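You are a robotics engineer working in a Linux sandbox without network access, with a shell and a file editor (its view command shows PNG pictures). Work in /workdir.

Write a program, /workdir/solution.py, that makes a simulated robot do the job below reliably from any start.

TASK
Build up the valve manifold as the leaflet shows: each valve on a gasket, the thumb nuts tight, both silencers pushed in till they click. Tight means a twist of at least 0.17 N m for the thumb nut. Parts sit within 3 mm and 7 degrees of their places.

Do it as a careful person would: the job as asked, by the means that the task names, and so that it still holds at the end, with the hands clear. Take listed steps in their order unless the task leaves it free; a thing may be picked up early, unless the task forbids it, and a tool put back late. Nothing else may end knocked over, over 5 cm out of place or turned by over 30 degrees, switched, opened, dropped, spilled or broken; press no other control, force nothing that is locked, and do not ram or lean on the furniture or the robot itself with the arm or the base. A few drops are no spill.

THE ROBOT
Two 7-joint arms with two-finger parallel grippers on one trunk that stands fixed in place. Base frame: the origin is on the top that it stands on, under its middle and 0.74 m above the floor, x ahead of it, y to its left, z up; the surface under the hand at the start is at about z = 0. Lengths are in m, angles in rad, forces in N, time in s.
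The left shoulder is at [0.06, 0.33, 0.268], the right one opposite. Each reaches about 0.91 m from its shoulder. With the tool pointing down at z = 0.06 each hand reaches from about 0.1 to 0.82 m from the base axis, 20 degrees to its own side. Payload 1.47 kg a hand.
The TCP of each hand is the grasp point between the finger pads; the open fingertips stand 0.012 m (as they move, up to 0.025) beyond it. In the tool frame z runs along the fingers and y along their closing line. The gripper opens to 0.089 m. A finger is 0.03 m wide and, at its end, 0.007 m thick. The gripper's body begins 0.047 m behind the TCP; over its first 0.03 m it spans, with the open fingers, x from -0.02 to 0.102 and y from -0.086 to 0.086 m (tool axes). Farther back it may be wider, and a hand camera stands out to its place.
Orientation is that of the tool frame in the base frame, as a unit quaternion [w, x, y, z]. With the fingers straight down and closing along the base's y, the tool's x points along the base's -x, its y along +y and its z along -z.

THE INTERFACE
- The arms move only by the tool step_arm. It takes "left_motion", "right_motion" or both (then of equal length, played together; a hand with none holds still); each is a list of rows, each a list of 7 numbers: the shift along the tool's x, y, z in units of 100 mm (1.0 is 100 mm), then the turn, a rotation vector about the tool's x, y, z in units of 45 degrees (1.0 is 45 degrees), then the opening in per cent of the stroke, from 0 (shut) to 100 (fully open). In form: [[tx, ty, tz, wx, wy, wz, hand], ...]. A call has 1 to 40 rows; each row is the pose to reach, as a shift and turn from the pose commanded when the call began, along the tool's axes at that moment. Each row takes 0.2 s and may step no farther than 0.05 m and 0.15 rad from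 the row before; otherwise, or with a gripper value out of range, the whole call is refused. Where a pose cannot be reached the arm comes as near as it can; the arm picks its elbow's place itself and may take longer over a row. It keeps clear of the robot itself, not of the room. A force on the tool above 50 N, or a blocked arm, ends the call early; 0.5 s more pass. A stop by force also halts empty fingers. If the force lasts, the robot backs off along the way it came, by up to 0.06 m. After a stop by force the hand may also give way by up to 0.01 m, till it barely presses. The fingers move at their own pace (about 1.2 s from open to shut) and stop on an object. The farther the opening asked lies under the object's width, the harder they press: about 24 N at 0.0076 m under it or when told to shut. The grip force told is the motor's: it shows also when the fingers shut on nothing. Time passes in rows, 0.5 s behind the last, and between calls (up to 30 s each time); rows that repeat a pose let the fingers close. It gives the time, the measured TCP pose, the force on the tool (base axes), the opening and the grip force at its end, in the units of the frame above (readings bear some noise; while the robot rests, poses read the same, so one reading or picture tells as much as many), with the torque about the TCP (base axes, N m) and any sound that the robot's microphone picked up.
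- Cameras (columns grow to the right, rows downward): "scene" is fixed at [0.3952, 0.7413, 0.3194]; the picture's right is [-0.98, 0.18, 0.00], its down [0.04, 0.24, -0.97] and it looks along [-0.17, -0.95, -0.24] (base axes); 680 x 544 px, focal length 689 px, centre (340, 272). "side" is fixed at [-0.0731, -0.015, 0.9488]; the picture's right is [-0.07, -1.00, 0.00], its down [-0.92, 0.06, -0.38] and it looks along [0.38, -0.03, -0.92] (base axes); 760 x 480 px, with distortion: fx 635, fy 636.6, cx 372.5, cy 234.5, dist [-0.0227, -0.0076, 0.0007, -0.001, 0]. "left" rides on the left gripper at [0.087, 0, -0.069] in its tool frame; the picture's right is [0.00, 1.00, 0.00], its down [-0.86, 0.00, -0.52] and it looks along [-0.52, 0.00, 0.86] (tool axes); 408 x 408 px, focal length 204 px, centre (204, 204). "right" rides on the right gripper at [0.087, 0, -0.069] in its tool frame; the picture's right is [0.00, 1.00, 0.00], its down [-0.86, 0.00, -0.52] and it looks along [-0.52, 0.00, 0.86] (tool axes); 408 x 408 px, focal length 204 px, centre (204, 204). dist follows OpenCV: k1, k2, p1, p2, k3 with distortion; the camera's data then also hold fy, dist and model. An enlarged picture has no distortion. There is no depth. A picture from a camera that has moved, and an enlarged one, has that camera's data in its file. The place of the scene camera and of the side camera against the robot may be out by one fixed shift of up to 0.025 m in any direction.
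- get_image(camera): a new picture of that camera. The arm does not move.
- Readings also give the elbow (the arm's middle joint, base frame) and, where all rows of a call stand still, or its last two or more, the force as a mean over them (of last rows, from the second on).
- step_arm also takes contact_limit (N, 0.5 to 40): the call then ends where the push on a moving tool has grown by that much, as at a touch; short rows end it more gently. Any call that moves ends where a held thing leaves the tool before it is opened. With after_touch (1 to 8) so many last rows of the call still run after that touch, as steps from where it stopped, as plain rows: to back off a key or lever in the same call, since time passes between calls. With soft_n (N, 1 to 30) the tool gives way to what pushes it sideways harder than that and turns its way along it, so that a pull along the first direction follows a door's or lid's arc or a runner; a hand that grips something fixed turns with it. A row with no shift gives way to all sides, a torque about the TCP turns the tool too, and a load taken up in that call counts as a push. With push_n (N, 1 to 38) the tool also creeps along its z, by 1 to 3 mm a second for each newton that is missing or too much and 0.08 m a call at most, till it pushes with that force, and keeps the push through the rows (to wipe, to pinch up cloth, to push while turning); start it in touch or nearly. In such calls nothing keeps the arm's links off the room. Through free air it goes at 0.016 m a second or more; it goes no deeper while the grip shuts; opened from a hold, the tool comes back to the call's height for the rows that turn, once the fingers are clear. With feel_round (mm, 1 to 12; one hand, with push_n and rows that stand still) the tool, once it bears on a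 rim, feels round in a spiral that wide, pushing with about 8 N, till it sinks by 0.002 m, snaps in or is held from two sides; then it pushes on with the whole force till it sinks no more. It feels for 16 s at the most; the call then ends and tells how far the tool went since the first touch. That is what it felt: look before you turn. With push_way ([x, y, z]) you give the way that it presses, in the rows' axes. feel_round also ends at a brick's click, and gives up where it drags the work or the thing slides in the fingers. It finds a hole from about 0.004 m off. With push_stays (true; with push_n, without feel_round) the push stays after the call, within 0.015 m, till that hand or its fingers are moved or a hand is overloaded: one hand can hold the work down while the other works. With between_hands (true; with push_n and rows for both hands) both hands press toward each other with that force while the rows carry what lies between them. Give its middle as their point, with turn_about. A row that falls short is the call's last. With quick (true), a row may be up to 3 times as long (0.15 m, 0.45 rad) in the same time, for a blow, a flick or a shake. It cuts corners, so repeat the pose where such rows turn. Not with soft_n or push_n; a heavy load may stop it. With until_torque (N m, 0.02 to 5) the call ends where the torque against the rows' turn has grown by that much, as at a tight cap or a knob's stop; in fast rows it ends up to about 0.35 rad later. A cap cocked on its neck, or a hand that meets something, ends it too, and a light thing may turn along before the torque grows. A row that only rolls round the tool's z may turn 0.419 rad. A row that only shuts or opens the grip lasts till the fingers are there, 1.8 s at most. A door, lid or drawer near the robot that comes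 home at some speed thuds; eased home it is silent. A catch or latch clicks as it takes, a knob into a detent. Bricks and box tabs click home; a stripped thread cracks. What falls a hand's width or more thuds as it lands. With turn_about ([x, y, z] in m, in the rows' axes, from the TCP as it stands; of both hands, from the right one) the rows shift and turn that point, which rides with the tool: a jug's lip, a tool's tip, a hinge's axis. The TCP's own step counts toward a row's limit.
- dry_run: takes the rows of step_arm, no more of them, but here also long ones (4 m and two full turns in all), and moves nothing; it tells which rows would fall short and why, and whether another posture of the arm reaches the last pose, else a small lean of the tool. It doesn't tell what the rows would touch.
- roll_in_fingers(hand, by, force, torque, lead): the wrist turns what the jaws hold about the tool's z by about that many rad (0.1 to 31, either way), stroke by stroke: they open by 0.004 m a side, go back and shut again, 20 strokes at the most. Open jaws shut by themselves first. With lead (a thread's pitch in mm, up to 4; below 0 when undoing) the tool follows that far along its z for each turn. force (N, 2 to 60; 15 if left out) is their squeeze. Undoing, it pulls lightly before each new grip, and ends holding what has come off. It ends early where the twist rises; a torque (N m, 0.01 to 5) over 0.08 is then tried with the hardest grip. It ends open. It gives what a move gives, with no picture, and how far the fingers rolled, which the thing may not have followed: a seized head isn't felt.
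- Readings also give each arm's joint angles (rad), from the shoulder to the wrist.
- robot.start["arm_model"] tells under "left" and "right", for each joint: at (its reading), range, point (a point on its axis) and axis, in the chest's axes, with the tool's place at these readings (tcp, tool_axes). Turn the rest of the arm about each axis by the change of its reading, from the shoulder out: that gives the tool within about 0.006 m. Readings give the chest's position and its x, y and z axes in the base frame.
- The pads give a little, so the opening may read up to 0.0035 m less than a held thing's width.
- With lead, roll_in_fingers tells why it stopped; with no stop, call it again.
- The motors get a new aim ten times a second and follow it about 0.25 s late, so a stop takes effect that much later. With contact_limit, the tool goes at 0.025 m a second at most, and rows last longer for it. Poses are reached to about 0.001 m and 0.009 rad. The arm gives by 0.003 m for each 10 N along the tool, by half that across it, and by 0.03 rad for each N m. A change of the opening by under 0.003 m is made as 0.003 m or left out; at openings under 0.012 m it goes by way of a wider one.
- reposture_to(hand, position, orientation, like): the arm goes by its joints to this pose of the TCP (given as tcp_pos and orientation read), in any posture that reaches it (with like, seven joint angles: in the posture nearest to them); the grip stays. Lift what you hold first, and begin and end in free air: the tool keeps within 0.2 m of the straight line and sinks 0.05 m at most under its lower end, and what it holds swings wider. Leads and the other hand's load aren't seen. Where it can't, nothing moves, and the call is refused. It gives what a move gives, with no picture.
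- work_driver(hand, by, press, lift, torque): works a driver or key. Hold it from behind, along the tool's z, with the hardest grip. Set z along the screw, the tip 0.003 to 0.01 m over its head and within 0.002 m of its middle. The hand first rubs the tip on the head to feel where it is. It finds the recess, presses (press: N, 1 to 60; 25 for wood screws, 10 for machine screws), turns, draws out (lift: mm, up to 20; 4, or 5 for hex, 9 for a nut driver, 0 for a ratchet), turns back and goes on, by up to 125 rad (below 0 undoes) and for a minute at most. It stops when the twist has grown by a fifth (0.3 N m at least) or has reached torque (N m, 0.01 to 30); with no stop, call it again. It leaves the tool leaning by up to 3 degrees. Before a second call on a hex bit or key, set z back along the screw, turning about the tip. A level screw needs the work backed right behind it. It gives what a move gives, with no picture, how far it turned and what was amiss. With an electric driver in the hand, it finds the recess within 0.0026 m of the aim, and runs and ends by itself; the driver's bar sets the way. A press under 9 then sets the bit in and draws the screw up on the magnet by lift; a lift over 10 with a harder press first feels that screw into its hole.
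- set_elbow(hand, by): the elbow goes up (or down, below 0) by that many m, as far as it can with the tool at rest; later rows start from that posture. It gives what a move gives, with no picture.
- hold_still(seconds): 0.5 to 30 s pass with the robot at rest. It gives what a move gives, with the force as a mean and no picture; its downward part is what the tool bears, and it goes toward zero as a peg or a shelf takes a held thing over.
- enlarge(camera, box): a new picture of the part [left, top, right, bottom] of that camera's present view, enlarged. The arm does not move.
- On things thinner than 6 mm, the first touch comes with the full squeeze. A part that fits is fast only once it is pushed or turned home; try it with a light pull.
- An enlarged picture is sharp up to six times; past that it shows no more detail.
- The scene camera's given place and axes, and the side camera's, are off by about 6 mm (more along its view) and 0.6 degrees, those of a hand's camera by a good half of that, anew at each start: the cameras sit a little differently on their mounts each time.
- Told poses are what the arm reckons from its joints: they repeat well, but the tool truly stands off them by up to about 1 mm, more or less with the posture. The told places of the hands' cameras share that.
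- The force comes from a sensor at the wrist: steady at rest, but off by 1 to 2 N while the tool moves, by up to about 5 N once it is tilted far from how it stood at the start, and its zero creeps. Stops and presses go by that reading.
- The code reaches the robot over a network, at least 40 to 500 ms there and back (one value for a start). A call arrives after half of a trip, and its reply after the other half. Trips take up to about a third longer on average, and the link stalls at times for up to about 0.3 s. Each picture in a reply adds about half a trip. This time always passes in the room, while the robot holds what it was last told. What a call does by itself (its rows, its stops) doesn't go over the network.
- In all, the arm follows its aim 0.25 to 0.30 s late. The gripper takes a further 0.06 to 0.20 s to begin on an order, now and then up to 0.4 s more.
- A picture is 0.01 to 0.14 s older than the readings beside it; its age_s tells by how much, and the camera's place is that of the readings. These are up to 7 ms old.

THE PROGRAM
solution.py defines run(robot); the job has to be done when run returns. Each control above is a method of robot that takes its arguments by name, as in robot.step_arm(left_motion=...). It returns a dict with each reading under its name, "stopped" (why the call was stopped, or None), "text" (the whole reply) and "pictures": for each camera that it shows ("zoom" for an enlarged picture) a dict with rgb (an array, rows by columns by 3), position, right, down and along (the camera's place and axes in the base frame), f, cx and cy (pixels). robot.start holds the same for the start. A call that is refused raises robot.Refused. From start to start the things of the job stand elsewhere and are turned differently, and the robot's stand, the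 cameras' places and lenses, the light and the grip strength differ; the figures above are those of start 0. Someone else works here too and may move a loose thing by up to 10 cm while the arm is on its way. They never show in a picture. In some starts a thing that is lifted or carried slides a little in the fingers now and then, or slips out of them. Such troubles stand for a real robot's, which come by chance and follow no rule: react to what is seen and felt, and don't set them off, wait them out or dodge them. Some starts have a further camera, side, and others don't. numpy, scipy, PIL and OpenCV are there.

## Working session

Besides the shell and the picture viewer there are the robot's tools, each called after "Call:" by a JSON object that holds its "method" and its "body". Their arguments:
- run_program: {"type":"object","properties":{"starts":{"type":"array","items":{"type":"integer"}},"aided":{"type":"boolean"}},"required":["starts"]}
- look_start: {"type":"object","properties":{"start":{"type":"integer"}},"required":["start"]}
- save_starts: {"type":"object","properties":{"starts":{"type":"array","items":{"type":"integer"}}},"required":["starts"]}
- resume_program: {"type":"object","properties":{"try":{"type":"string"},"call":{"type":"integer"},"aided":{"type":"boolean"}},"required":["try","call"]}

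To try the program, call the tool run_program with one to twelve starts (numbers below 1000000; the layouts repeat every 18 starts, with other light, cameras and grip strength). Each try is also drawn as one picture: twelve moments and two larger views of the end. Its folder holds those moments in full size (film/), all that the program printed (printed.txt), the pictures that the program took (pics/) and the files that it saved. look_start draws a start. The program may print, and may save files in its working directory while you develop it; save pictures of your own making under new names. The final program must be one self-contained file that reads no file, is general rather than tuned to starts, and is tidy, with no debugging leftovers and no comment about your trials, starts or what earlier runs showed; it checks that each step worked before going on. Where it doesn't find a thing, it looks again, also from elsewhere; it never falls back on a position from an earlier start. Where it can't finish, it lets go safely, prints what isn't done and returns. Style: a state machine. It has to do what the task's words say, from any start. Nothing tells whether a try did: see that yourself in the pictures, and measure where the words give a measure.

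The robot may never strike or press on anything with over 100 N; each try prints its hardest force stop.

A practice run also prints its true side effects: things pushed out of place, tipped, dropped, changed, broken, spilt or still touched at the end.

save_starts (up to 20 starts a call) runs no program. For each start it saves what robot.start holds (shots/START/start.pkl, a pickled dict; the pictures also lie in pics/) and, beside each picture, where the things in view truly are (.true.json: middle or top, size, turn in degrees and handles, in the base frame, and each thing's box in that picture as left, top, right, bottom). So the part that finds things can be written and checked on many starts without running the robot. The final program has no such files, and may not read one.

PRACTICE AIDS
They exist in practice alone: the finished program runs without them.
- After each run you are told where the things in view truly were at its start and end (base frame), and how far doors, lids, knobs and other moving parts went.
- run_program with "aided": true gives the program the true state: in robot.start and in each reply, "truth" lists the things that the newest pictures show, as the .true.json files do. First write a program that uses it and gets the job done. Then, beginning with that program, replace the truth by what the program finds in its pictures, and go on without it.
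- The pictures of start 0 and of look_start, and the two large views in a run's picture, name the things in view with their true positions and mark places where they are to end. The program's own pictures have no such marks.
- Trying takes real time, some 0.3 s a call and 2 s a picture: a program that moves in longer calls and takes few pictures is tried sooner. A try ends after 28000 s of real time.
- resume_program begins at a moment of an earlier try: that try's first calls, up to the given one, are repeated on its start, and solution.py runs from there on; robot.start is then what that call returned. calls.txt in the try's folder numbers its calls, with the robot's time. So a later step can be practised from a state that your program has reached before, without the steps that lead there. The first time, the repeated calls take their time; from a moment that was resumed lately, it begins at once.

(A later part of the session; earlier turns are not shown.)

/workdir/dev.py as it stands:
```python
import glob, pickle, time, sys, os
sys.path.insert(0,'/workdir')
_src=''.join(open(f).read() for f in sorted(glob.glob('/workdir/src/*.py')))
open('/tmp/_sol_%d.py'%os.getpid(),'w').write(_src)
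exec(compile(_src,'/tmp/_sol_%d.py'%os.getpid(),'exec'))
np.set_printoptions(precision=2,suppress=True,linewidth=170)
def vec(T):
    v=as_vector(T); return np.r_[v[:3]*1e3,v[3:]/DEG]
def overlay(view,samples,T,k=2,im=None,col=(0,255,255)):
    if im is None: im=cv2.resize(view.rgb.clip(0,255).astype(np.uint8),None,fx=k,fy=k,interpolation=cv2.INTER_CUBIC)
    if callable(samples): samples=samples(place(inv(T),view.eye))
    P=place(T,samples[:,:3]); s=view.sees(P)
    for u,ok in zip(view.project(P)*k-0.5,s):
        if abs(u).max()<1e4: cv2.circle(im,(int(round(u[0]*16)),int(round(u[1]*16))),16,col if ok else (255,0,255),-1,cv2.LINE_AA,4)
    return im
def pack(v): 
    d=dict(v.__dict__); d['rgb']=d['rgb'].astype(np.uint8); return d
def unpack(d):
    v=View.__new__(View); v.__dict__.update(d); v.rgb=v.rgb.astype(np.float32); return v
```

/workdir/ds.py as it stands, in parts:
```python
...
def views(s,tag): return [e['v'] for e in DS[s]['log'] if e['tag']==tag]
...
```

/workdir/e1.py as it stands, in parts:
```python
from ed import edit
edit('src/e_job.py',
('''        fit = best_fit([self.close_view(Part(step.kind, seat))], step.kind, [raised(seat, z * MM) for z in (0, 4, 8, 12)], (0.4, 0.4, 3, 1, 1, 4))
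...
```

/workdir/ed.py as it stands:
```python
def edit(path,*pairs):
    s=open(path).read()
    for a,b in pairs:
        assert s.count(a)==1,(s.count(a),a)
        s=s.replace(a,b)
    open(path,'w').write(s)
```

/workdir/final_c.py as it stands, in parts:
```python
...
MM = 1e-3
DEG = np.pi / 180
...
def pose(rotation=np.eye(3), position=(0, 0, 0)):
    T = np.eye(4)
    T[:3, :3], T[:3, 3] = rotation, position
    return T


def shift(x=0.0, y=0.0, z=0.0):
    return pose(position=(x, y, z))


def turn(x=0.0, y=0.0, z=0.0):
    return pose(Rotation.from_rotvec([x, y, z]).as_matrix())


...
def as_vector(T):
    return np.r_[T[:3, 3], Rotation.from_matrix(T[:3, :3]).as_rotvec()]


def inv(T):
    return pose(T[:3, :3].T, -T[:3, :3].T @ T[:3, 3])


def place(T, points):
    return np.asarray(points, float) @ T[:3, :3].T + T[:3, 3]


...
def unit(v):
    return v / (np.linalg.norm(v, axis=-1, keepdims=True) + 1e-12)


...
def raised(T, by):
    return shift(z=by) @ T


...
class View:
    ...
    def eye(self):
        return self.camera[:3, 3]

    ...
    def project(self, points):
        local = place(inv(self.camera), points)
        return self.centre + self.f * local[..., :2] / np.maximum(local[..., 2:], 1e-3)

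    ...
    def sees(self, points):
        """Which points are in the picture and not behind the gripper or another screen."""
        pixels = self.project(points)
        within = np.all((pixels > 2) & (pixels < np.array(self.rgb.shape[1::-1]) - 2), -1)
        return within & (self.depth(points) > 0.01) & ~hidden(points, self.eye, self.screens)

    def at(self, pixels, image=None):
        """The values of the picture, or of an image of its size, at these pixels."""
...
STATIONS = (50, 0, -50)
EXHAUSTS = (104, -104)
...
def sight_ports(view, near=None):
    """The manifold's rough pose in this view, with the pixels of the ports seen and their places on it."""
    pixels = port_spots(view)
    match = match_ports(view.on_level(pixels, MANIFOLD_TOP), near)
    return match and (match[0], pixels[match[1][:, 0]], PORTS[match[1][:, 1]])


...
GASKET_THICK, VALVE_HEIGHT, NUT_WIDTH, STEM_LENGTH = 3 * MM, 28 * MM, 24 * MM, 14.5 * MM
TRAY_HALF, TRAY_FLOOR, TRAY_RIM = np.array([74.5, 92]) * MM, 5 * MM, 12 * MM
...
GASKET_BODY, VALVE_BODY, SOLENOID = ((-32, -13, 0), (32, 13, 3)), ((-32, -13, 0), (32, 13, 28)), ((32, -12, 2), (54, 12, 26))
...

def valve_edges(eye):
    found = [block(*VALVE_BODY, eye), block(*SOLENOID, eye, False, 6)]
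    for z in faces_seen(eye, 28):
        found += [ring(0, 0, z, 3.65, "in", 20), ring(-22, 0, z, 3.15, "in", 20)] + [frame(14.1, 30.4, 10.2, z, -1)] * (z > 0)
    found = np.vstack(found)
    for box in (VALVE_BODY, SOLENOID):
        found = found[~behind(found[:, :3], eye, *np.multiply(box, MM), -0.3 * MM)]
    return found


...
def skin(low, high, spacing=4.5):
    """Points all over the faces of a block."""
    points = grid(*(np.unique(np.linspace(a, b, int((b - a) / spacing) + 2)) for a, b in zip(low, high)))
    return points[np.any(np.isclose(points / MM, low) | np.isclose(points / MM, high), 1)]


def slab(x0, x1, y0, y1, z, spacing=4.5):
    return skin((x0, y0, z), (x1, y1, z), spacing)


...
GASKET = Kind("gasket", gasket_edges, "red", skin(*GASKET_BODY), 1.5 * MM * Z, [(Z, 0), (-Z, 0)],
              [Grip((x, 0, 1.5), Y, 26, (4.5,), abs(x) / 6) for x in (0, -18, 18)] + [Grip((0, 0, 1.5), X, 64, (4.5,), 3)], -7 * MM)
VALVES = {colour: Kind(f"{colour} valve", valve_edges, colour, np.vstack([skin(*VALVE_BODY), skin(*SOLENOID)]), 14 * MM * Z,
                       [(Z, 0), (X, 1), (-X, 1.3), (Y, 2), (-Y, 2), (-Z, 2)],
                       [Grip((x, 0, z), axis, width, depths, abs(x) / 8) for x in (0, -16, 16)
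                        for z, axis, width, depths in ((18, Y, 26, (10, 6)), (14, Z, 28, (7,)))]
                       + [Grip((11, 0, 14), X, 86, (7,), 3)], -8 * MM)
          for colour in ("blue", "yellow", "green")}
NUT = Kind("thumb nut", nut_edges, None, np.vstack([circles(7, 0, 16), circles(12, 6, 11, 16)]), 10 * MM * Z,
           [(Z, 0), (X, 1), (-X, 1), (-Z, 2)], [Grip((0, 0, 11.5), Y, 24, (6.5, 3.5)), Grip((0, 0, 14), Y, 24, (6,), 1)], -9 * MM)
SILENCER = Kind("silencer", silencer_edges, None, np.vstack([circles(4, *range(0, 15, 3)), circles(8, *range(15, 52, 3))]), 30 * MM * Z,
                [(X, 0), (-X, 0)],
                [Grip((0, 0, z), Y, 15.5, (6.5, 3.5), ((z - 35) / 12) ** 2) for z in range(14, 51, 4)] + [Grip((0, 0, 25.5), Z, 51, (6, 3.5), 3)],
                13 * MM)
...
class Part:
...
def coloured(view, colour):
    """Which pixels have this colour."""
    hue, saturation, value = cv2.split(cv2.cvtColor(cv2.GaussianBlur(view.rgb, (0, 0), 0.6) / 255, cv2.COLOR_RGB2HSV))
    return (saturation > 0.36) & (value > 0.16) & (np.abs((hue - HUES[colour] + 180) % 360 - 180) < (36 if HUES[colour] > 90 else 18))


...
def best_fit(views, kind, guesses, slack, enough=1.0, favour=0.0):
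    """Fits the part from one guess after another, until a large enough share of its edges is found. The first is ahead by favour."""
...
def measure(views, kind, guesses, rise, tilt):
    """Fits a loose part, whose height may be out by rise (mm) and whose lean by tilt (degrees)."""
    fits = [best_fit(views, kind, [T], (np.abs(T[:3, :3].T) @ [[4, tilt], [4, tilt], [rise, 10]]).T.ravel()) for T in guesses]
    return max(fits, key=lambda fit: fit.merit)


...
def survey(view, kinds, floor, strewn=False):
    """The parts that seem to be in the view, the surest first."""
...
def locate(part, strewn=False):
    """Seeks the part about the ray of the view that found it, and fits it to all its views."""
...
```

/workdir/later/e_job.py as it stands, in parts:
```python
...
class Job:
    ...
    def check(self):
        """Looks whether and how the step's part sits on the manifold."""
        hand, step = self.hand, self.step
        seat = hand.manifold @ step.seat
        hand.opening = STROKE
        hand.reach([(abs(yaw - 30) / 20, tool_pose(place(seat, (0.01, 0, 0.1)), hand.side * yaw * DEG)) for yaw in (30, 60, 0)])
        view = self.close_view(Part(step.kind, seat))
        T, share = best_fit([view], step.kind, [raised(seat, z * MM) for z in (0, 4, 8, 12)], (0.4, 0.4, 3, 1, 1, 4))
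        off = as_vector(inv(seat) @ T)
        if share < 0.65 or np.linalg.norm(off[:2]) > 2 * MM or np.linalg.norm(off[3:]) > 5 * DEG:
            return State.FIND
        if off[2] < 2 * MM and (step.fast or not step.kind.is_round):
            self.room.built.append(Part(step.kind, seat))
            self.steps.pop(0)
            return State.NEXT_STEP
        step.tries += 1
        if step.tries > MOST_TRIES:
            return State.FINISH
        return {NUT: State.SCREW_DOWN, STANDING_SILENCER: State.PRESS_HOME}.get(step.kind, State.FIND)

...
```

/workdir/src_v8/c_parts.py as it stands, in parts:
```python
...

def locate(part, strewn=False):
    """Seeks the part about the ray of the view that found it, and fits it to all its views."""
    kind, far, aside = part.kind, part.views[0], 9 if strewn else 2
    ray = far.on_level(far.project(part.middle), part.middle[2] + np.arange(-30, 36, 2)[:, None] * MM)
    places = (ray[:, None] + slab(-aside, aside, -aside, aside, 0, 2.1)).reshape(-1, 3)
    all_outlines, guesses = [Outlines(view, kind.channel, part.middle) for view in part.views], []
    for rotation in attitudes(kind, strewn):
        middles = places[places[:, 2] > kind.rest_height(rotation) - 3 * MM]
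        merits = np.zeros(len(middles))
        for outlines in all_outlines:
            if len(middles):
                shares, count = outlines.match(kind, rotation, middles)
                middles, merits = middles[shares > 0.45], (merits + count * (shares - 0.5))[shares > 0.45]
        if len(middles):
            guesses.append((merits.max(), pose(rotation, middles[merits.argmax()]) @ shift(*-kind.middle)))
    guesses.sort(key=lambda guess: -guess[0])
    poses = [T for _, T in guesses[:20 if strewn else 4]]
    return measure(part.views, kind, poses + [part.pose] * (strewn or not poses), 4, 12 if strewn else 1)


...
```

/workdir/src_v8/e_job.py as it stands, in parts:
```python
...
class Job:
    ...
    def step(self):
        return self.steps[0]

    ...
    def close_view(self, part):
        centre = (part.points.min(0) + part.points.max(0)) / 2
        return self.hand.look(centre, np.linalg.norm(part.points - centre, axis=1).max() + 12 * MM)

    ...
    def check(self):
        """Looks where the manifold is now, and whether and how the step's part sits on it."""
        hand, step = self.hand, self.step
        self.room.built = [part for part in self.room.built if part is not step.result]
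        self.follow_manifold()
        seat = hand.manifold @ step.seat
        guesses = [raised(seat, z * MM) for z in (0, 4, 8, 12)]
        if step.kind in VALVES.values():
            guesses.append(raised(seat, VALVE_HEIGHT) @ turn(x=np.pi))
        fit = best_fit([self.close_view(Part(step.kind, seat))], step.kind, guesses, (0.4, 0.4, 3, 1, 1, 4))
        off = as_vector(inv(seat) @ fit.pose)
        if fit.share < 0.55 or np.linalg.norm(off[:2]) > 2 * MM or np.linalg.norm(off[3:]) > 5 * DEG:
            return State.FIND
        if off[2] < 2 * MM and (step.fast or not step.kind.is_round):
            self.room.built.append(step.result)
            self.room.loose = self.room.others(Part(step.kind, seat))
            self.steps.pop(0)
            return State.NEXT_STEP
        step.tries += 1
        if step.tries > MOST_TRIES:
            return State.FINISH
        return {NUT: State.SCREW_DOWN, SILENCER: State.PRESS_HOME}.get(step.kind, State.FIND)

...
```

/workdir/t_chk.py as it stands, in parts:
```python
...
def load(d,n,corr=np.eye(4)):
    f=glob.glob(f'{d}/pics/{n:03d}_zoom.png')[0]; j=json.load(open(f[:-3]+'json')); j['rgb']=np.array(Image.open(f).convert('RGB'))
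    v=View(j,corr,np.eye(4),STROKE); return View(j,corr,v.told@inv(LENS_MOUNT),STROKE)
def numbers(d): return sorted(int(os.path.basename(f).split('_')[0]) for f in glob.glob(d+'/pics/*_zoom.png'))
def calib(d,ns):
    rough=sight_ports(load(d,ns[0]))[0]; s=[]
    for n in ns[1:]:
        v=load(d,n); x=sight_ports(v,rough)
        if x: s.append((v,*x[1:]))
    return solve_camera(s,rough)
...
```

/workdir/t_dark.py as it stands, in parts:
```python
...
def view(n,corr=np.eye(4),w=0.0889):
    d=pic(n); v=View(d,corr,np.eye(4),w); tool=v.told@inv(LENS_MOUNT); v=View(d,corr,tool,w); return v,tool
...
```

```bash
cd /workdir && cat > t_chk2.py <<'EOF'
from t_chk import *
LABEL=slab(16,28,-8,8,28,2)
def label(v,kind,T): return v.at(v.project(place(T,LABEL)),coloured(v,kind.colour).astype(np.float32)).mean()
rows=[]
for d in sorted(glob.glob('runs/059_*')+glob.glob('runs/060_*')):
    ns=numbers(d)
    # the two calibrations
    def group(i):
        while sight_ports(load(d,ns[i])) is None: i+=1
        return calib(d,ns[i:i+8]),i+8
    (cr,Mr,_),i=group(0); (cl,Ml,_),i=group(i)
    for n in ns:
        if n-1 not in ns: continue
        cands=[]
        for y,col in zip(STATIONS,('blue','yellow','green')):
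            cands+=[(GASKET,cl,Ml@shift(0,y*MM,0)),(VALVES[col],cl,Ml@shift(0,y*MM,GASKET_THICK)),(NUT,cr,Mr@shift(0,y*MM,GASKET_THICK+VALVE_HEIGHT))]
        cands+=[(SILENCER,cr,Mr@shift(0,y*MM,-STEM_LENGTH)) for y in EXHAUSTS]
        v0=load(d,n)
        def off(c):
            kind,corr,seat=c; P=Part(kind,seat).points; v0.camera=v0.told@corr
            return np.linalg.norm(v0.project((P.min(0)+P.max(0))/2)-len(v0.rgb)/2)
        c=min(cands,key=off); kind,corr,seat=c
        if off(c)>25: print('skip',d,n,off(c)); continue
        v=load(d,n,corr)
        if kind in VALVES.values(): kind=max(VALVES.values(),key=lambda k:v.at(v.project(place(seat,slab(-15,-6,-8,8,28,2))),coloured(v,k.colour).astype(np.float32)).mean())
        fit=best_fit([v],kind,[raised(seat,z*MM) for z in(0,4,8,12)],(0.4,0.4,3,1,1,4)); o=vec(inv(seat)@fit.pose)
        lab=flip=other=np.nan
        if kind in VALVES.values():
            lab=label(v,kind,fit.pose); other=label(v,kind,fit.pose@shift(-35*MM))
            flip=fit.merit-best_fit([v],kind,[raised(seat,VALVE_HEIGHT)@turn(x=np.pi)],(0.4,0.4,3,1,1,4)).merit
        rows.append((d[-3:],n,kind.name,fit.share,np.linalg.norm(o[:2]),o[2],np.linalg.norm(o[3:]),lab,other,flip))
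    print(d,len(rows),flush=True)
pickle.dump(rows,open('chk_rows.pkl','wb'))
EOF
time timeout 570 python3 t_chk2.py | tail -30
python3 - <<'EOF'
import pickle,numpy as np
np.set_printoptions(precision=2,suppress=True,linewidth=170)
rows=pickle.load(open('chk_rows.pkl','rb'))
for k in sorted({r[2] for r in rows}):
    A=np.array([r[3:] for r in rows if r[2]==k]); print(k,len(A))
    for name,col in zip('share xy z angle label other flip'.split(),A.T):
        if not np.isnan(col).all(): print('   ',name,np.percentile(col,[0,2,10,50,90,98,100]))
for r in rows:
    if r[3]<0.68 or r[4]>1.3 or r[6]>3 or 1.2<r[5]<2.8 or r[5]<-1.5: print(r[:3],np.array(r[3:]))
EOF
```

```text
runs/059_start153 23
runs/059_start154 46
runs/059_start155 69
runs/059_start156 92
runs/059_start157 115
runs/059_start158 139
runs/059_start159 162
runs/059_start160 186
runs/059_start161 211
runs/060_start162 234
runs/060_start163 257
runs/060_start164 280
runs/060_start165 303
runs/060_start166 326
runs/060_start167 350
runs/060_start168 374
runs/060_start169 400
runs/060_start170 423
blue valve 39
    share [0.   0.   0.81 0.92 0.95 0.95 0.95]
    xy [0.05 0.05 0.4  0.61 0.83 0.95 0.98]
    z [-1.41 -1.36 -1.16 -0.59 -0.16  7.04  7.07]
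    angle [0.17 0.17 0.23 0.58 1.65 1.93 1.96]
    label [0.   0.   0.   0.   0.   0.13 0.14]
    other [0.98 0.99 1.   1.   1.   1.   1.  ]
    flip [-9.    0.88  7.8  14.   22.2  24.24 25.  ]
gasket 90
    share [0.71 0.73 0.77 0.81 0.86 0.88 0.88]
    xy [0.07 0.15 0.25 0.42 0.71 0.88 0.96]
    z [-0.81 -0.76 -0.32  0.14  0.56  1.14  1.66]
    angle [0.04 0.11 0.17 0.34 0.55 0.73 0.83]
green valve 22
    share [0.81 0.81 0.82 0.94 0.96 0.96 0.96]
    xy [0.14 0.18 0.25 0.48 0.61 0.68 0.71]
    z [-1.47 -1.35 -0.86 -0.2   0.23  0.49  0.57]
    angle [0.1  0.11 0.16 0.52 0.85 1.   1.07]
    label [0. 0. 0. 0. 0. 0. 0.]
    other [0.98 0.98 0.98 1.   1.   1.   1.  ]
    flip [-6.   -5.58 -4.   14.   14.9  17.74 19.  ]
silencer 94
    share [0.   0.   0.84 0.92 0.95 0.97 0.99]
    xy [0.01 0.03 0.08 0.17 0.34 0.57 0.69]
    z [-1.26 -0.88 -0.05  0.7   1.9   2.59  3.46]
    angle [0.03 0.26 0.39 0.68 0.96 1.15 1.41]
thumb nut 140
    share [0.36 0.71 0.73 0.81 0.88 0.9  0.92]
    xy [0.02 0.03 0.07 0.16 0.27 0.4  0.46]
    z [-1.62 -1.1  -0.6   0.4   6.31  6.84  7.69]
    angle [0.06 0.12 0.27 0.52 0.72 0.86 1.09]
yellow valve 38
    share [0.   0.   0.85 0.93 0.96 0.96 0.96]
    xy [0.04 0.05 0.12 0.39 0.61 0.71 0.81]
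    z [-1.22 -1.18 -0.93 -0.24  0.66  9.31  9.36]
    angle [0.14 0.19 0.32 0.56 1.14 2.21 2.23]
    label [0.   0.   0.   0.   0.   0.23 0.23]
    other [0.81 0.82 1.   1.   1.   1.   1.  ]
    flip [ 6.    9.7  12.   14.   21.3  33.01 43.  ]
('153', 796, 'thumb nut') [ 0.76  0.09 -1.62  0.31   nan   nan   nan]
('153', 834, 'silencer') [0.93 0.03 2.14 0.59  nan  nan  nan]
('153', 846, 'silencer') [0.95 0.16 1.44 0.82  nan  nan  nan]
('154', 900, 'silencer') [0.95 0.18 1.38 0.73  nan  nan  nan]
('155', 548, 'yellow valve') [ 0.    0.04  7.19  0.21  0.23  1.   20.5 ]
('155', 631, 'yellow valve') [ 0.    0.05  9.29  0.14  0.19  0.83 25.5 ]
('155', 761, 'yellow valve') [ 0.    0.05  9.36  0.41  0.23  0.81 29.5 ]
('155', 826, 'silencer') [0.93 0.28 1.49 0.39  nan  nan  nan]
('156', 822, 'silencer') [0.93 0.04 1.94 0.68  nan  nan  nan]
('156', 896, 'silencer') [0.92 0.14 1.81 1.01  nan  nan  nan]
('157', 791, 'silencer') [0.91 0.16 2.03 0.77  nan  nan  nan]
('157', 866, 'silencer') [0.93 0.09 1.71 1.04  nan  nan  nan]
('158', 513, 'blue valve') [ 0.    0.05  7.07  0.24  0.12  0.98 25.  ]
('158', 757, 'blue valve') [ 0.    0.05  7.02  1.06  0.14  0.99 23.  ]
('158', 763, 'thumb nut') [ 0.72  0.46 -1.62  0.48   nan   nan   nan]
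('158', 799, 'silencer') [0.91 0.67 1.37 1.08  nan  nan  nan]
('158', 839, 'silencer') [0.16 0.06 3.37 0.29  nan  nan  nan]
('159', 812, 'silencer') [0.82 0.22 1.76 0.53  nan  nan  nan]
('159', 887, 'silencer') [0.91 0.14 1.65 0.7   nan  nan  nan]
('160', 851, 'silencer') [0.95 0.1  1.89 0.52  nan  nan  nan]
('160', 926, 'silencer') [0.96 0.08 1.34 0.75  nan  nan  nan]
('160', 944, 'silencer') [0.92 0.22 1.55 0.81  nan  nan  nan]
('161', 845, 'silencer') [0.93 0.17 1.55 0.41  nan  nan  nan]
('161', 884, 'silencer') [ 0.    0.02 -0.84  0.06   nan   nan   nan]
('161', 961, 'silencer') [0.97 0.16 1.8  0.88  nan  nan  nan]
('162', 792, 'silencer') [0.99 0.17 1.93 0.37  nan  nan  nan]
('162', 842, 'silencer') [0.93 0.1  1.38 0.53  nan  nan  nan]
('163', 806, 'silencer') [0.93 0.08 1.83 0.61  nan  nan  nan]
('164', 802, 'silencer') [0.84 0.27 1.9  0.68  nan  nan  nan]
('164', 884, 'silencer') [0.97 0.3  1.6  0.98  nan  nan  nan]
('165', 330, 'thumb nut') [0.36 0.1  7.69 0.19  nan  nan  nan]
('165', 817, 'silencer') [0.91 0.13 1.86 0.59  nan  nan  nan]
('165', 894, 'silencer') [0.92 0.09 1.47 0.72  nan  nan  nan]
('165', 912, 'silencer') [0.92 0.26 1.4  0.77  nan  nan  nan]
('166', 790, 'silencer') [0.93 0.09 2.47 0.87  nan  nan  nan]
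('166', 840, 'silencer') [0.92 0.18 1.72 0.93  nan  nan  nan]
('167', 778, 'silencer') [0.   0.06 3.46 0.3   nan  nan  nan]
('167', 809, 'silencer') [ 0.    0.07 -0.38  0.29   nan   nan   nan]
('167', 896, 'silencer') [0.89 0.25 1.86 0.84  nan  nan  nan]
('167', 971, 'silencer') [0.96 0.14 1.86 1.14  nan  nan  nan]
('168', 813, 'silencer') [0.95 0.1  2.01 0.31  nan  nan  nan]
('168', 853, 'silencer') [ 0.    0.01 -0.53  0.03   nan   nan   nan]
('168', 904, 'silencer') [0.91 0.18 1.81 0.85  nan  nan  nan]
('169', 233, 'gasket') [0.77 0.28 1.66 0.55  nan  nan  nan]
('169', 935, 'silencer') [0.95 0.27 1.4  0.55  nan  nan  nan]
('169', 1009, 'silencer') [0.96 0.34 1.69 0.87  nan  nan  nan]
('170', 797, 'silencer') [0.93 0.17 2.01 0.65  nan  nan  nan]
('170', 845, 'silencer') [0.95 0.09 1.79 0.91  nan  nan  nan]
real	1m5.220s
user	1m4.297s
sys	0m0.949s
```

```bash
cd /workdir && cat > t_chk3.py <<'EOF'
from t_chk import *
rows=pickle.load(open('chk_rows.pkl','rb'))
floor=lambda view,pixels,rise: np.full(len(pixels),TRAY_FLOOR)
for d in sorted(glob.glob('runs/059_*')+glob.glob('runs/060_*')):
    ns=numbers(d)
    def group(i):
        while sight_ports(load(d,ns[i])) is None: i+=1
        return calib(d,ns[i:i+8]),i+8
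    (cr,Mr,_),i=group(0); (cl,Ml,_),i=group(i)
    out=[]; seen=set()
    for r in rows:
        if r[0]!=d[-3:] or 'valve' not in r[2] or r[3]<0.5 or r[2] in seen: continue
        seen.add(r[2]); k=ns.index(r[1]); kind=VALVES[r[2].split()[0]]
        far,near=load(d,ns[k-5],cl),load(d,ns[k-4],cl)
        parts=survey(far,[kind],floor)
        if not parts: out.append(f'{r[2][:3]} none'); continue
        part=parts[0]; up0=part.pose[2,2]; part.views.append(near); fit=locate(part)
        other=measure(part.views,kind,[raised(fit.pose,VALVE_HEIGHT*np.sign(fit.pose[2,2]))@turn(x=np.pi)],4,1)
        out.append(f'{r[2][:3]} far {up0:+.0f} {part.sureness:.2f} near {fit.pose[2,2]:+.0f} {fit.share:.2f} margin {fit.merit-other.merit:5.1f}')
    print(d[-3:],' | '.join(out),flush=True)
EOF
time timeout 570 python3 t_chk3.py
```

```text
153 blu far +1 0.95 near -1 0.92 margin -13.0 | yel far +1 0.92 near +1 0.86 margin  13.0 | gre far +1 0.82 near +1 0.82 margin  10.5
154 blu far +1 0.83 near +1 0.82 margin  16.0 | yel far +1 0.89 near +1 0.86 margin  35.5 | gre far +1 0.83 near +1 0.84 margin  24.5
155 blu far +1 0.92 near +1 0.92 margin  27.0 | yel far +1 0.94 near +1 0.90 margin  27.0 | gre far +1 0.86 near +1 0.85 margin  12.0
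156 blu far +1 0.97 near +1 0.87 margin  28.0 | yel far +1 0.96 near +1 0.93 margin  26.0 | gre far +1 0.90 near +1 0.88 margin  16.5
157 blu far +1 0.97 near +1 0.96 margin  29.0 | yel far +1 0.96 near +1 0.94 margin  26.0 | gre far +1 0.94 near +1 0.94 margin  31.0
158 blu far +1 0.98 near +1 0.94 margin  29.0 | yel far +1 0.98 near +1 0.93 margin  27.0 | gre far +1 0.99 near +1 0.93 margin  32.0
159 blu far +1 0.96 near +1 0.90 margin  18.0 | yel far +1 0.94 near +1 0.92 margin  41.0 | gre far +1 0.87 near +1 0.87 margin  18.0
160 blu far +1 0.94 near +1 0.93 margin  29.0 | yel far +1 0.95 near +1 0.90 margin  11.5 | gre far +1 0.91 near +1 0.88 margin  20.0
161 blu far +1 0.97 near +1 0.85 margin  25.0 | yel far +1 0.96 near +1 0.95 margin  24.0 | gre far +1 0.96 near +1 0.88 margin  26.0
162 blu far +1 0.83 near +1 0.85 margin  22.0 | yel far +1 0.87 near +1 0.86 margin  31.0 | gre far +1 0.80 near +1 0.84 margin  18.0
163 blu far +1 0.98 near +1 0.95 margin  28.0 | yel far +1 0.98 near +1 0.92 margin  20.5 | gre far +1 0.97 near +1 0.92 margin  26.0
164 blu far +1 0.94 near +1 0.93 margin  29.0 | yel far +1 0.96 near +1 0.92 margin  23.5 | gre far +1 0.89 near +1 0.88 margin  36.0
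165 blu far +1 0.88 near +1 0.93 margin  24.0 | gre far +1 0.83 near +1 0.89 margin  27.5 | yel none
166 blu far +1 0.90 near +1 0.92 margin  33.5 | yel far +1 0.93 near +1 0.91 margin  40.0 | gre far +1 0.84 near +1 0.86 margin  29.0
167 blu far +1 0.95 near +1 0.91 margin  26.0 | yel far +1 0.94 near +1 0.87 margin  32.0 | gre far +1 0.86 near +1 0.85 margin  22.5
168 blu far +1 0.88 near +1 0.88 margin  30.0 | yel far +1 0.92 near +1 0.91 margin  30.0 | gre far +1 0.81 near +1 0.85 margin  28.0
169 blu far +1 0.97 near +1 0.94 margin  24.0 | yel far +1 0.98 near +1 0.93 margin  21.0 | gre far +1 0.96 near +1 0.91 margin  25.0
170 blu far +1 0.95 near +1 0.75 margin   5.0 | yel far +1 0.93 near +1 0.91 margin  34.0 | gre far +1 0.88 near +1 0.86 margin  30.5
real	1m26.271s
user	1m20.136s
sys	0m5.476s
```

```bash
cd /workdir && python3 - <<'EOF'
from ed import edit
edit('src/c_parts.py',
('''def locate(part, strewn=False):''','''def label_belies(view, kind, T):
    """Whether a valve shows to lie the other way up than in this pose. Its outline doesn't tell, but the white label on its top does."""
    slope = unit(place(inv(T), view.eye) - kind.middle)[2]
    patch = place(T, slab(18, 26, -5, 5, 28 if slope > 0 else 0, 2))
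    if kind not in VALVES.values() or abs(slope) < 0.6 or not view.sees(patch).all():
        return False
    is_bare = view.at(view.project(patch), np.float32(coloured(view, kind.colour))).mean() > 0.5
    return is_bare == (slope > 0)


def locate(part, strewn=False):'''),
('''    poses = [T for _, T in guesses[:20 if strewn else 4]]
''','''    likely = (T for _, T in guesses if not any(label_belies(view, kind, T) for view in part.views[1:]))
    poses = list(itertools.islice(likely, 20 if strewn else 4))
'''))
edit('src/e_job.py',
('''        guesses = [raised(seat, z * MM) for z in (0, 4, 8, 12)]
        if step.kind in VALVES.values():
            guesses.append(raised(seat, VALVE_HEIGHT) @ turn(x=np.pi))
        fit = best_fit([self.close_view(Part(step.kind, seat))], step.kind, guesses, (0.4, 0.4, 3, 1, 1, 4))
        off = as_vector(inv(seat) @ fit.pose)
        if fit.share < 0.55 or np.linalg.norm(off[:2]) > 2 * MM or np.linalg.norm(off[3:]) > 5 * DEG:
''','''        view = self.close_view(Part(step.kind, seat))
        fit = best_fit([view], step.kind, [raised(seat, z * MM) for z in (0, 4, 8, 12)], (0.4, 0.4, 3, 1, 1, 4))
        off = as_vector(inv(seat) @ fit.pose)
        if fit.share < 0.55 or np.linalg.norm(off[:2]) > 2 * MM or np.linalg.norm(off[3:]) > 5 * DEG or label_belies(view, step.kind, seat):
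'''))
EOF
sed -i 's/margin {fit.merit-other.merit:5.1f}/margin {fit.merit-other.merit:5.1f} {label_belies(near,kind,fit.pose)*1}{label_belies(near,kind,other.pose)*1}/' t_chk3.py
timeout 400 python3 t_chk3.py
python3 - <<'EOF'
import glob,cv2,numpy as np
fs=sorted(glob.glob('runs/059_start153/pics/*zoom.png'))
fs=[f for f in fs if 235<int(f.split('/')[-1].split('_')[0])<440]
ims=[]
for f in fs:
    im=cv2.resize(cv2.imread(f),(150,150),interpolation=cv2.INTER_AREA)
    cv2.putText(im,f.split('/')[-1].split('_')[0],(2,12),0,0.42,(0,255,255),1); ims.append(im)
while len(ims)%9: ims.append(np.zeros_like(ims[0]))
cv2.imwrite('sheet153.png',np.vstack([np.hstack(ims[i:i+9]) for i in range(0,len(ims),9)]))
EOF
```

```text
153 blu far +1 0.95 near +1 0.92 margin  27.0 01 | yel far +1 0.92 near +1 0.86 margin  13.0 01 | gre far +1 0.82 near +1 0.82 margin  10.5 01
154 blu far +1 0.83 near +1 0.82 margin  16.0 01 | yel far +1 0.89 near +1 0.86 margin  35.5 01 | gre far +1 0.83 near +1 0.85 margin  28.5 01
155 blu far +1 0.92 near +1 0.92 margin  29.0 01 | yel far +1 0.94 near +1 0.90 margin  26.0 01 | gre far +1 0.86 near +1 0.85 margin  12.0 01
156 blu far +1 0.97 near +1 0.88 margin  29.0 01 | yel far +1 0.96 near +1 0.93 margin  26.0 01 | gre far +1 0.90 near +1 0.88 margin  16.5 01
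157 blu far +1 0.97 near +1 0.96 margin  29.0 01 | yel far +1 0.96 near +1 0.94 margin  26.0 01 | gre far +1 0.94 near +1 0.94 margin  31.0 01
158 blu far +1 0.98 near +1 0.94 margin  29.0 01 | yel far +1 0.98 near +1 0.94 margin  29.0 01 | gre far +1 0.99 near +1 0.93 margin  32.0 01
159 blu far +1 0.96 near +1 0.92 margin  25.0 01 | yel far +1 0.94 near +1 0.92 margin  41.0 01 | gre far +1 0.87 near +1 0.88 margin  22.0 01
160 blu far +1 0.94 near +1 0.94 margin  29.0 01 | yel far +1 0.95 near +1 0.92 margin  17.0 01 | gre far +1 0.91 near +1 0.88 margin  20.0 01
161 blu far +1 0.97 near +1 0.85 margin  25.0 01 | yel far +1 0.96 near +1 0.95 margin  24.0 01 | gre far +1 0.96 near +1 0.88 margin  26.0 01
162 blu far +1 0.83 near +1 0.85 margin  22.0 01 | yel far +1 0.87 near +1 0.86 margin  31.0 01 | gre far +1 0.80 near +1 0.84 margin  18.0 01
163 blu far +1 0.98 near +1 0.95 margin  27.5 01 | yel far +1 0.98 near +1 0.92 margin  20.5 01 | gre far +1 0.97 near +1 0.92 margin  26.0 01
164 blu far +1 0.94 near +1 0.94 margin  30.0 01 | yel far +1 0.96 near +1 0.94 margin  31.0 01 | gre far +1 0.89 near +1 0.88 margin  36.0 01
165 blu far +1 0.88 near +1 0.93 margin  24.0 01 | gre far +1 0.83 near +1 0.89 margin  27.5 01 | yel none
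166 blu far +1 0.90 near +1 0.92 margin  33.5 01 | yel far +1 0.93 near +1 0.91 margin  40.0 01 | gre far +1 0.84 near +1 0.86 margin  29.0 01
167 blu far +1 0.95 near +1 0.91 margin  26.0 01 | yel far +1 0.94 near +1 0.88 margin  38.0 01 | gre far +1 0.86 near +1 0.85 margin  22.5 01
168 blu far +1 0.88 near +1 0.88 margin  30.0 01 | yel far +1 0.92 near +1 0.91 margin  30.0 01 | gre far +1 0.81 near +1 0.85 margin  28.0 01
169 blu far +1 0.97 near +1 0.94 margin  26.0 01 | yel far +1 0.98 near +1 0.93 margin  22.0 01 | gre far +1 0.96 near +1 0.91 margin  25.0 01
170 blu far +1 0.95 near +1 0.75 margin   5.0 01 | yel far +1 0.93 near +1 0.91 margin  34.0 01 | gre far +1 0.88 near +1 0.86 margin  30.5 01
```

View /workdir/sheet153.png

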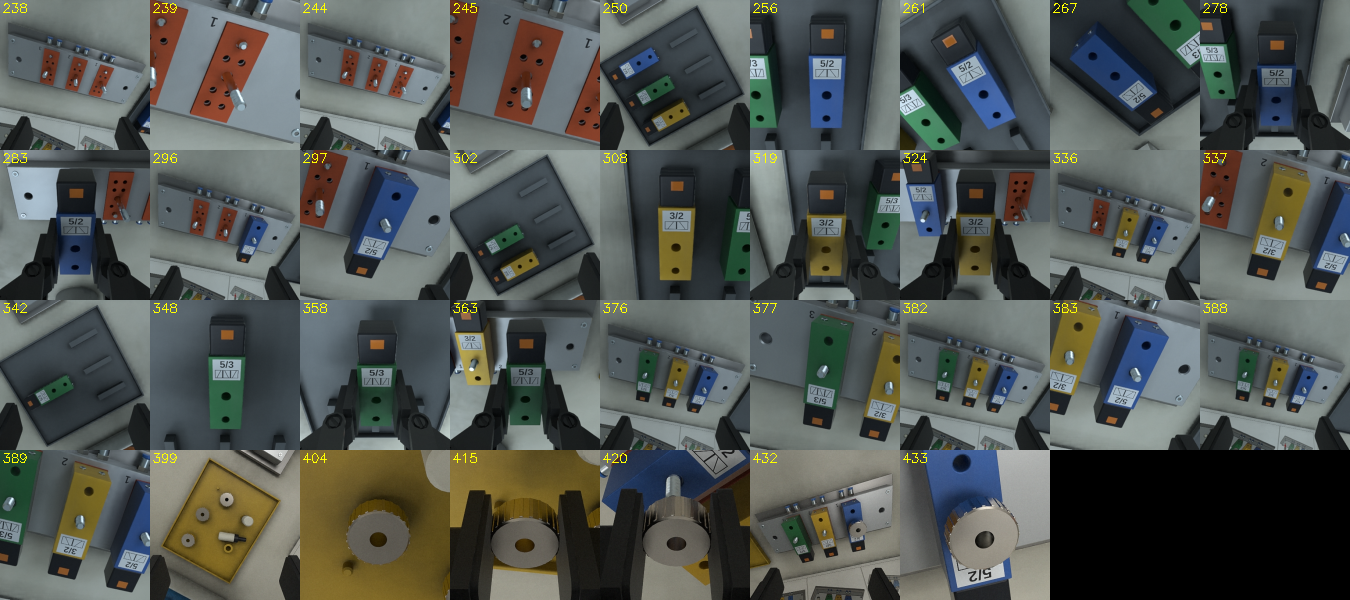

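```bash
cd /workdir && cat > t_chk4.py <<'EOF'
from dev import *
ims=[]
for f in sorted(glob.glob('runs/*/log.pkl')):
    try: L=pickle.load(open(f,'rb'))
    except Exception as e: continue
    if not isinstance(L,list): continue
    for i,e in enumerate(L):
        if not isinstance(e,dict): continue
        for fit in e.get('fits',[]):
            if len(fit)==5 and fit[0]=='valve_edges' and fit[4] in('study','inspect') and fit[2]>0.6 and fit[1][2,2]<0.9:
                T=fit[1]; out=[]
                for ee in L[i-1:i+1]:
                    v=unpack(ee['view']); mid=place(T,(0,0,0.014))
                    if not hasattr(v,'screens'): v.screens=[(np.eye(4),((9,9,9),(10,10,10)))]
                    kind=max(VALVES.values(),key=lambda k:v.at(v.project(place(T,skin(*VALVE_BODY))),np.float32(coloured(v,k.colour))).mean())
                    F=T@shift(z=VALVE_HEIGHT)@turn(x=np.pi)
                    out.append(f'{unit(place(inv(T),v.eye)-kind.middle)[2]:+.2f} {label_belies(v,kind,T)*1}{label_belies(v,kind,F)*1}')
                print(len(ims),f[5:17],i,kind.name,f'{fit[2]:.2f}',T[2,:3],out)
                im=cv2.resize(v.rgb.astype(np.uint8),(160,160),interpolation=cv2.INTER_AREA); cv2.putText(im,str(len(ims)),(2,14),0,0.5,(255,255,0),1); ims.append(im)
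    del L
ims=ims[:40]
while len(ims)%8: ims.append(np.zeros_like(ims[0]))
cv2.imwrite('flips.png',np.vstack([np.hstack(ims[i:i+8]) for i in range(0,len(ims),8)])[...,::-1])
EOF
timeout 500 python3 t_chk4.py | head -50
```

```text
0 028_start41/ 64 yellow valve 0.86 [ 0.01 -0.59 -0.81] ['-0.92 01', '-0.51 00']
1 028_start41/ 70 yellow valve 0.81 [ 0.   -0.57 -0.82] ['-0.89 01', '-0.55 00']
2 028_start41/ 74 yellow valve 0.80 [-0.02 -1.   -0.01] ['-0.42 00', '+0.46 00']
3 029_start41/ 61 yellow valve 0.93 [ 0.    0.35 -0.94] ['-0.79 01', '-0.80 01']
4 029_start41/ 65 yellow valve 0.91 [-0.    0.37 -0.93] ['-0.79 01', '-0.79 01']
5 029_start41/ 69 yellow valve 0.92 [ 0.02  0.34 -0.94] ['-0.79 01', '-0.87 01']
6 029_start41/ 73 yellow valve 0.93 [ 0.01  0.36 -0.93] ['-0.78 01', '-0.87 01']
7 029_start41/ 77 yellow valve 0.94 [ 0.    0.41 -0.91] ['-0.76 01', '-0.84 01']
8 029_start41/ 81 yellow valve 0.94 [ 0.    0.42 -0.91] ['-0.76 01', '-0.85 01']
9 029_start41/ 85 yellow valve 0.76 [ 0.    0.4  -0.91] ['-0.76 01', '-0.85 01']
10 029_start41/ 89 yellow valve 0.94 [ 0.    0.4  -0.92] ['-0.77 01', '-0.85 01']
11 029_start41/ 93 yellow valve 0.94 [ 0.01  0.38 -0.92] ['-0.77 01', '-0.86 01']
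12 029_start47/ 69 green valve 0.67 [-0.01  0.99 -0.16] ['-0.52 00', '+0.25 00']
13 029_start47/ 73 green valve 0.63 [-0.01 -1.   -0.  ] ['-0.41 00', '+0.45 00']
14 029_start48/ 66 green valve 0.66 [0.01 0.99 0.13] ['+0.49 00', '-0.26 00']
15 029_start48/ 70 green valve 0.68 [0.02 0.99 0.13] ['+0.49 00', '-0.26 00']
16 029_start48/ 72 green valve 0.71 [-0.01  1.   -0.01] ['-0.41 00', '+0.44 00']
17 033_start41/ 1 yellow valve 0.85 [-0.01 -0.01 -1.  ] ['-0.88 01', '-0.89 01']
18 033_start41/ 3 yellow valve 0.92 [ 0.  0. -1.] ['-0.89 01', '-0.88 01']
19 033_start41/ 8 yellow valve 0.87 [0.01 1.   0.01] ['+0.39 00', '-0.42 00']
20 033_start41/ 14 yellow valve 0.93 [-0.17 -0.12 -0.98] ['-0.77 01', '-0.96 01']
21 033_start41/ 16 yellow valve 0.88 [-1.  0. -0.] ['-0.48 00', '+0.44 00']
```

View /workdir/flips.png

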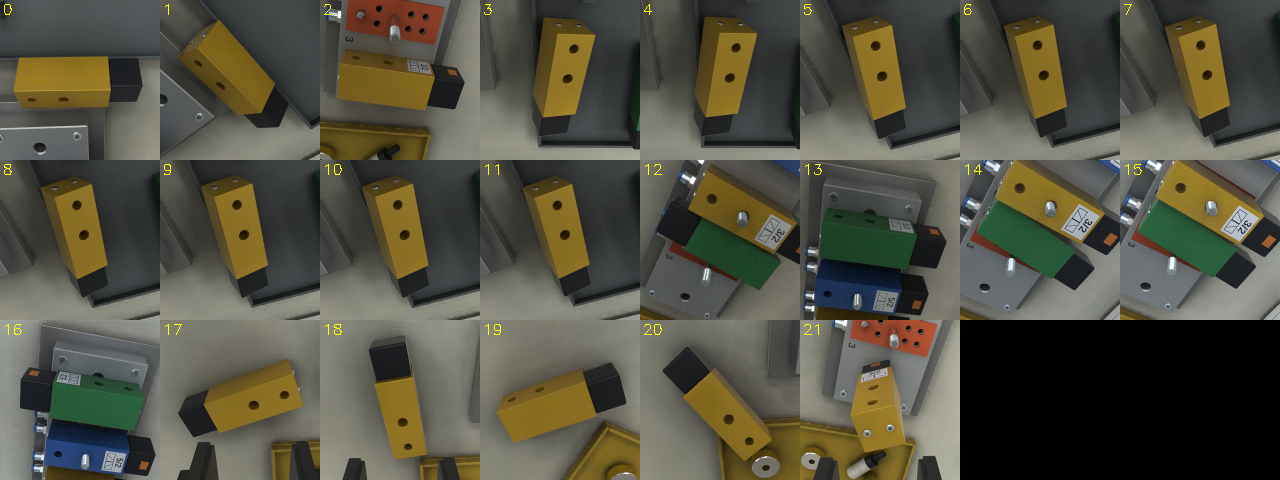

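```bash
cd /workdir && cat src/*.py > solution.py && cp solution.py final_d.py && rm -rf src_v9 && cp -r src src_v9 && diff final_c.py final_d.py; awk '{ if (length($0)>150) print FILENAME": "FNR }' solution.py
```

```text
963a964,973
> def label_belies(view, kind, T):
>     """Whether a valve shows to lie the other way up than in this pose. Its outline doesn't tell, but the white label on its top does."""
>     slope = unit(place(inv(T), view.eye) - kind.middle)[2]
>     patch = place(T, slab(18, 26, -5, 5, 28 if slope > 0 else 0, 2))
>     if kind not in VALVES.values() or abs(slope) < 0.6 or not view.sees(patch).all():
>         return False
>     is_bare = view.at(view.project(patch), np.float32(coloured(view, kind.colour))).mean() > 0.5
>     return is_bare == (slope > 0)
> 
> 
980c990,991
<     poses = [T for _, T in guesses[:20 if strewn else 4]]
---
>     likely = (T for _, T in guesses if not any(label_belies(view, kind, T) for view in part.views[1:]))
>     poses = list(itertools.islice(likely, 20 if strewn else 4))
1735,1738c1746,1747
<         guesses = [raised(seat, z * MM) for z in (0, 4, 8, 12)]
<         if step.kind in VALVES.values():
<             guesses.append(raised(seat, VALVE_HEIGHT) @ turn(x=np.pi))
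<         fit = best_fit([self.close_view(Part(step.kind, seat))], step.kind, guesses, (0.4, 0.4, 3, 1, 1, 4))
---
>         view = self.close_view(Part(step.kind, seat))
>         fit = best_fit([view], step.kind, [raised(seat, z * MM) for z in (0, 4, 8, 12)], (0.4, 0.4, 3, 1, 1, 4))
1740c1749
<         if fit.share < 0.55 or np.linalg.norm(off[:2]) > 2 * MM or np.linalg.norm(off[3:]) > 5 * DEG:
---
>         if fit.share < 0.55 or np.linalg.norm(off[:2]) > 2 * MM or np.linalg.norm(off[3:]) > 5 * DEG or label_belies(view, step.kind, seat):
```

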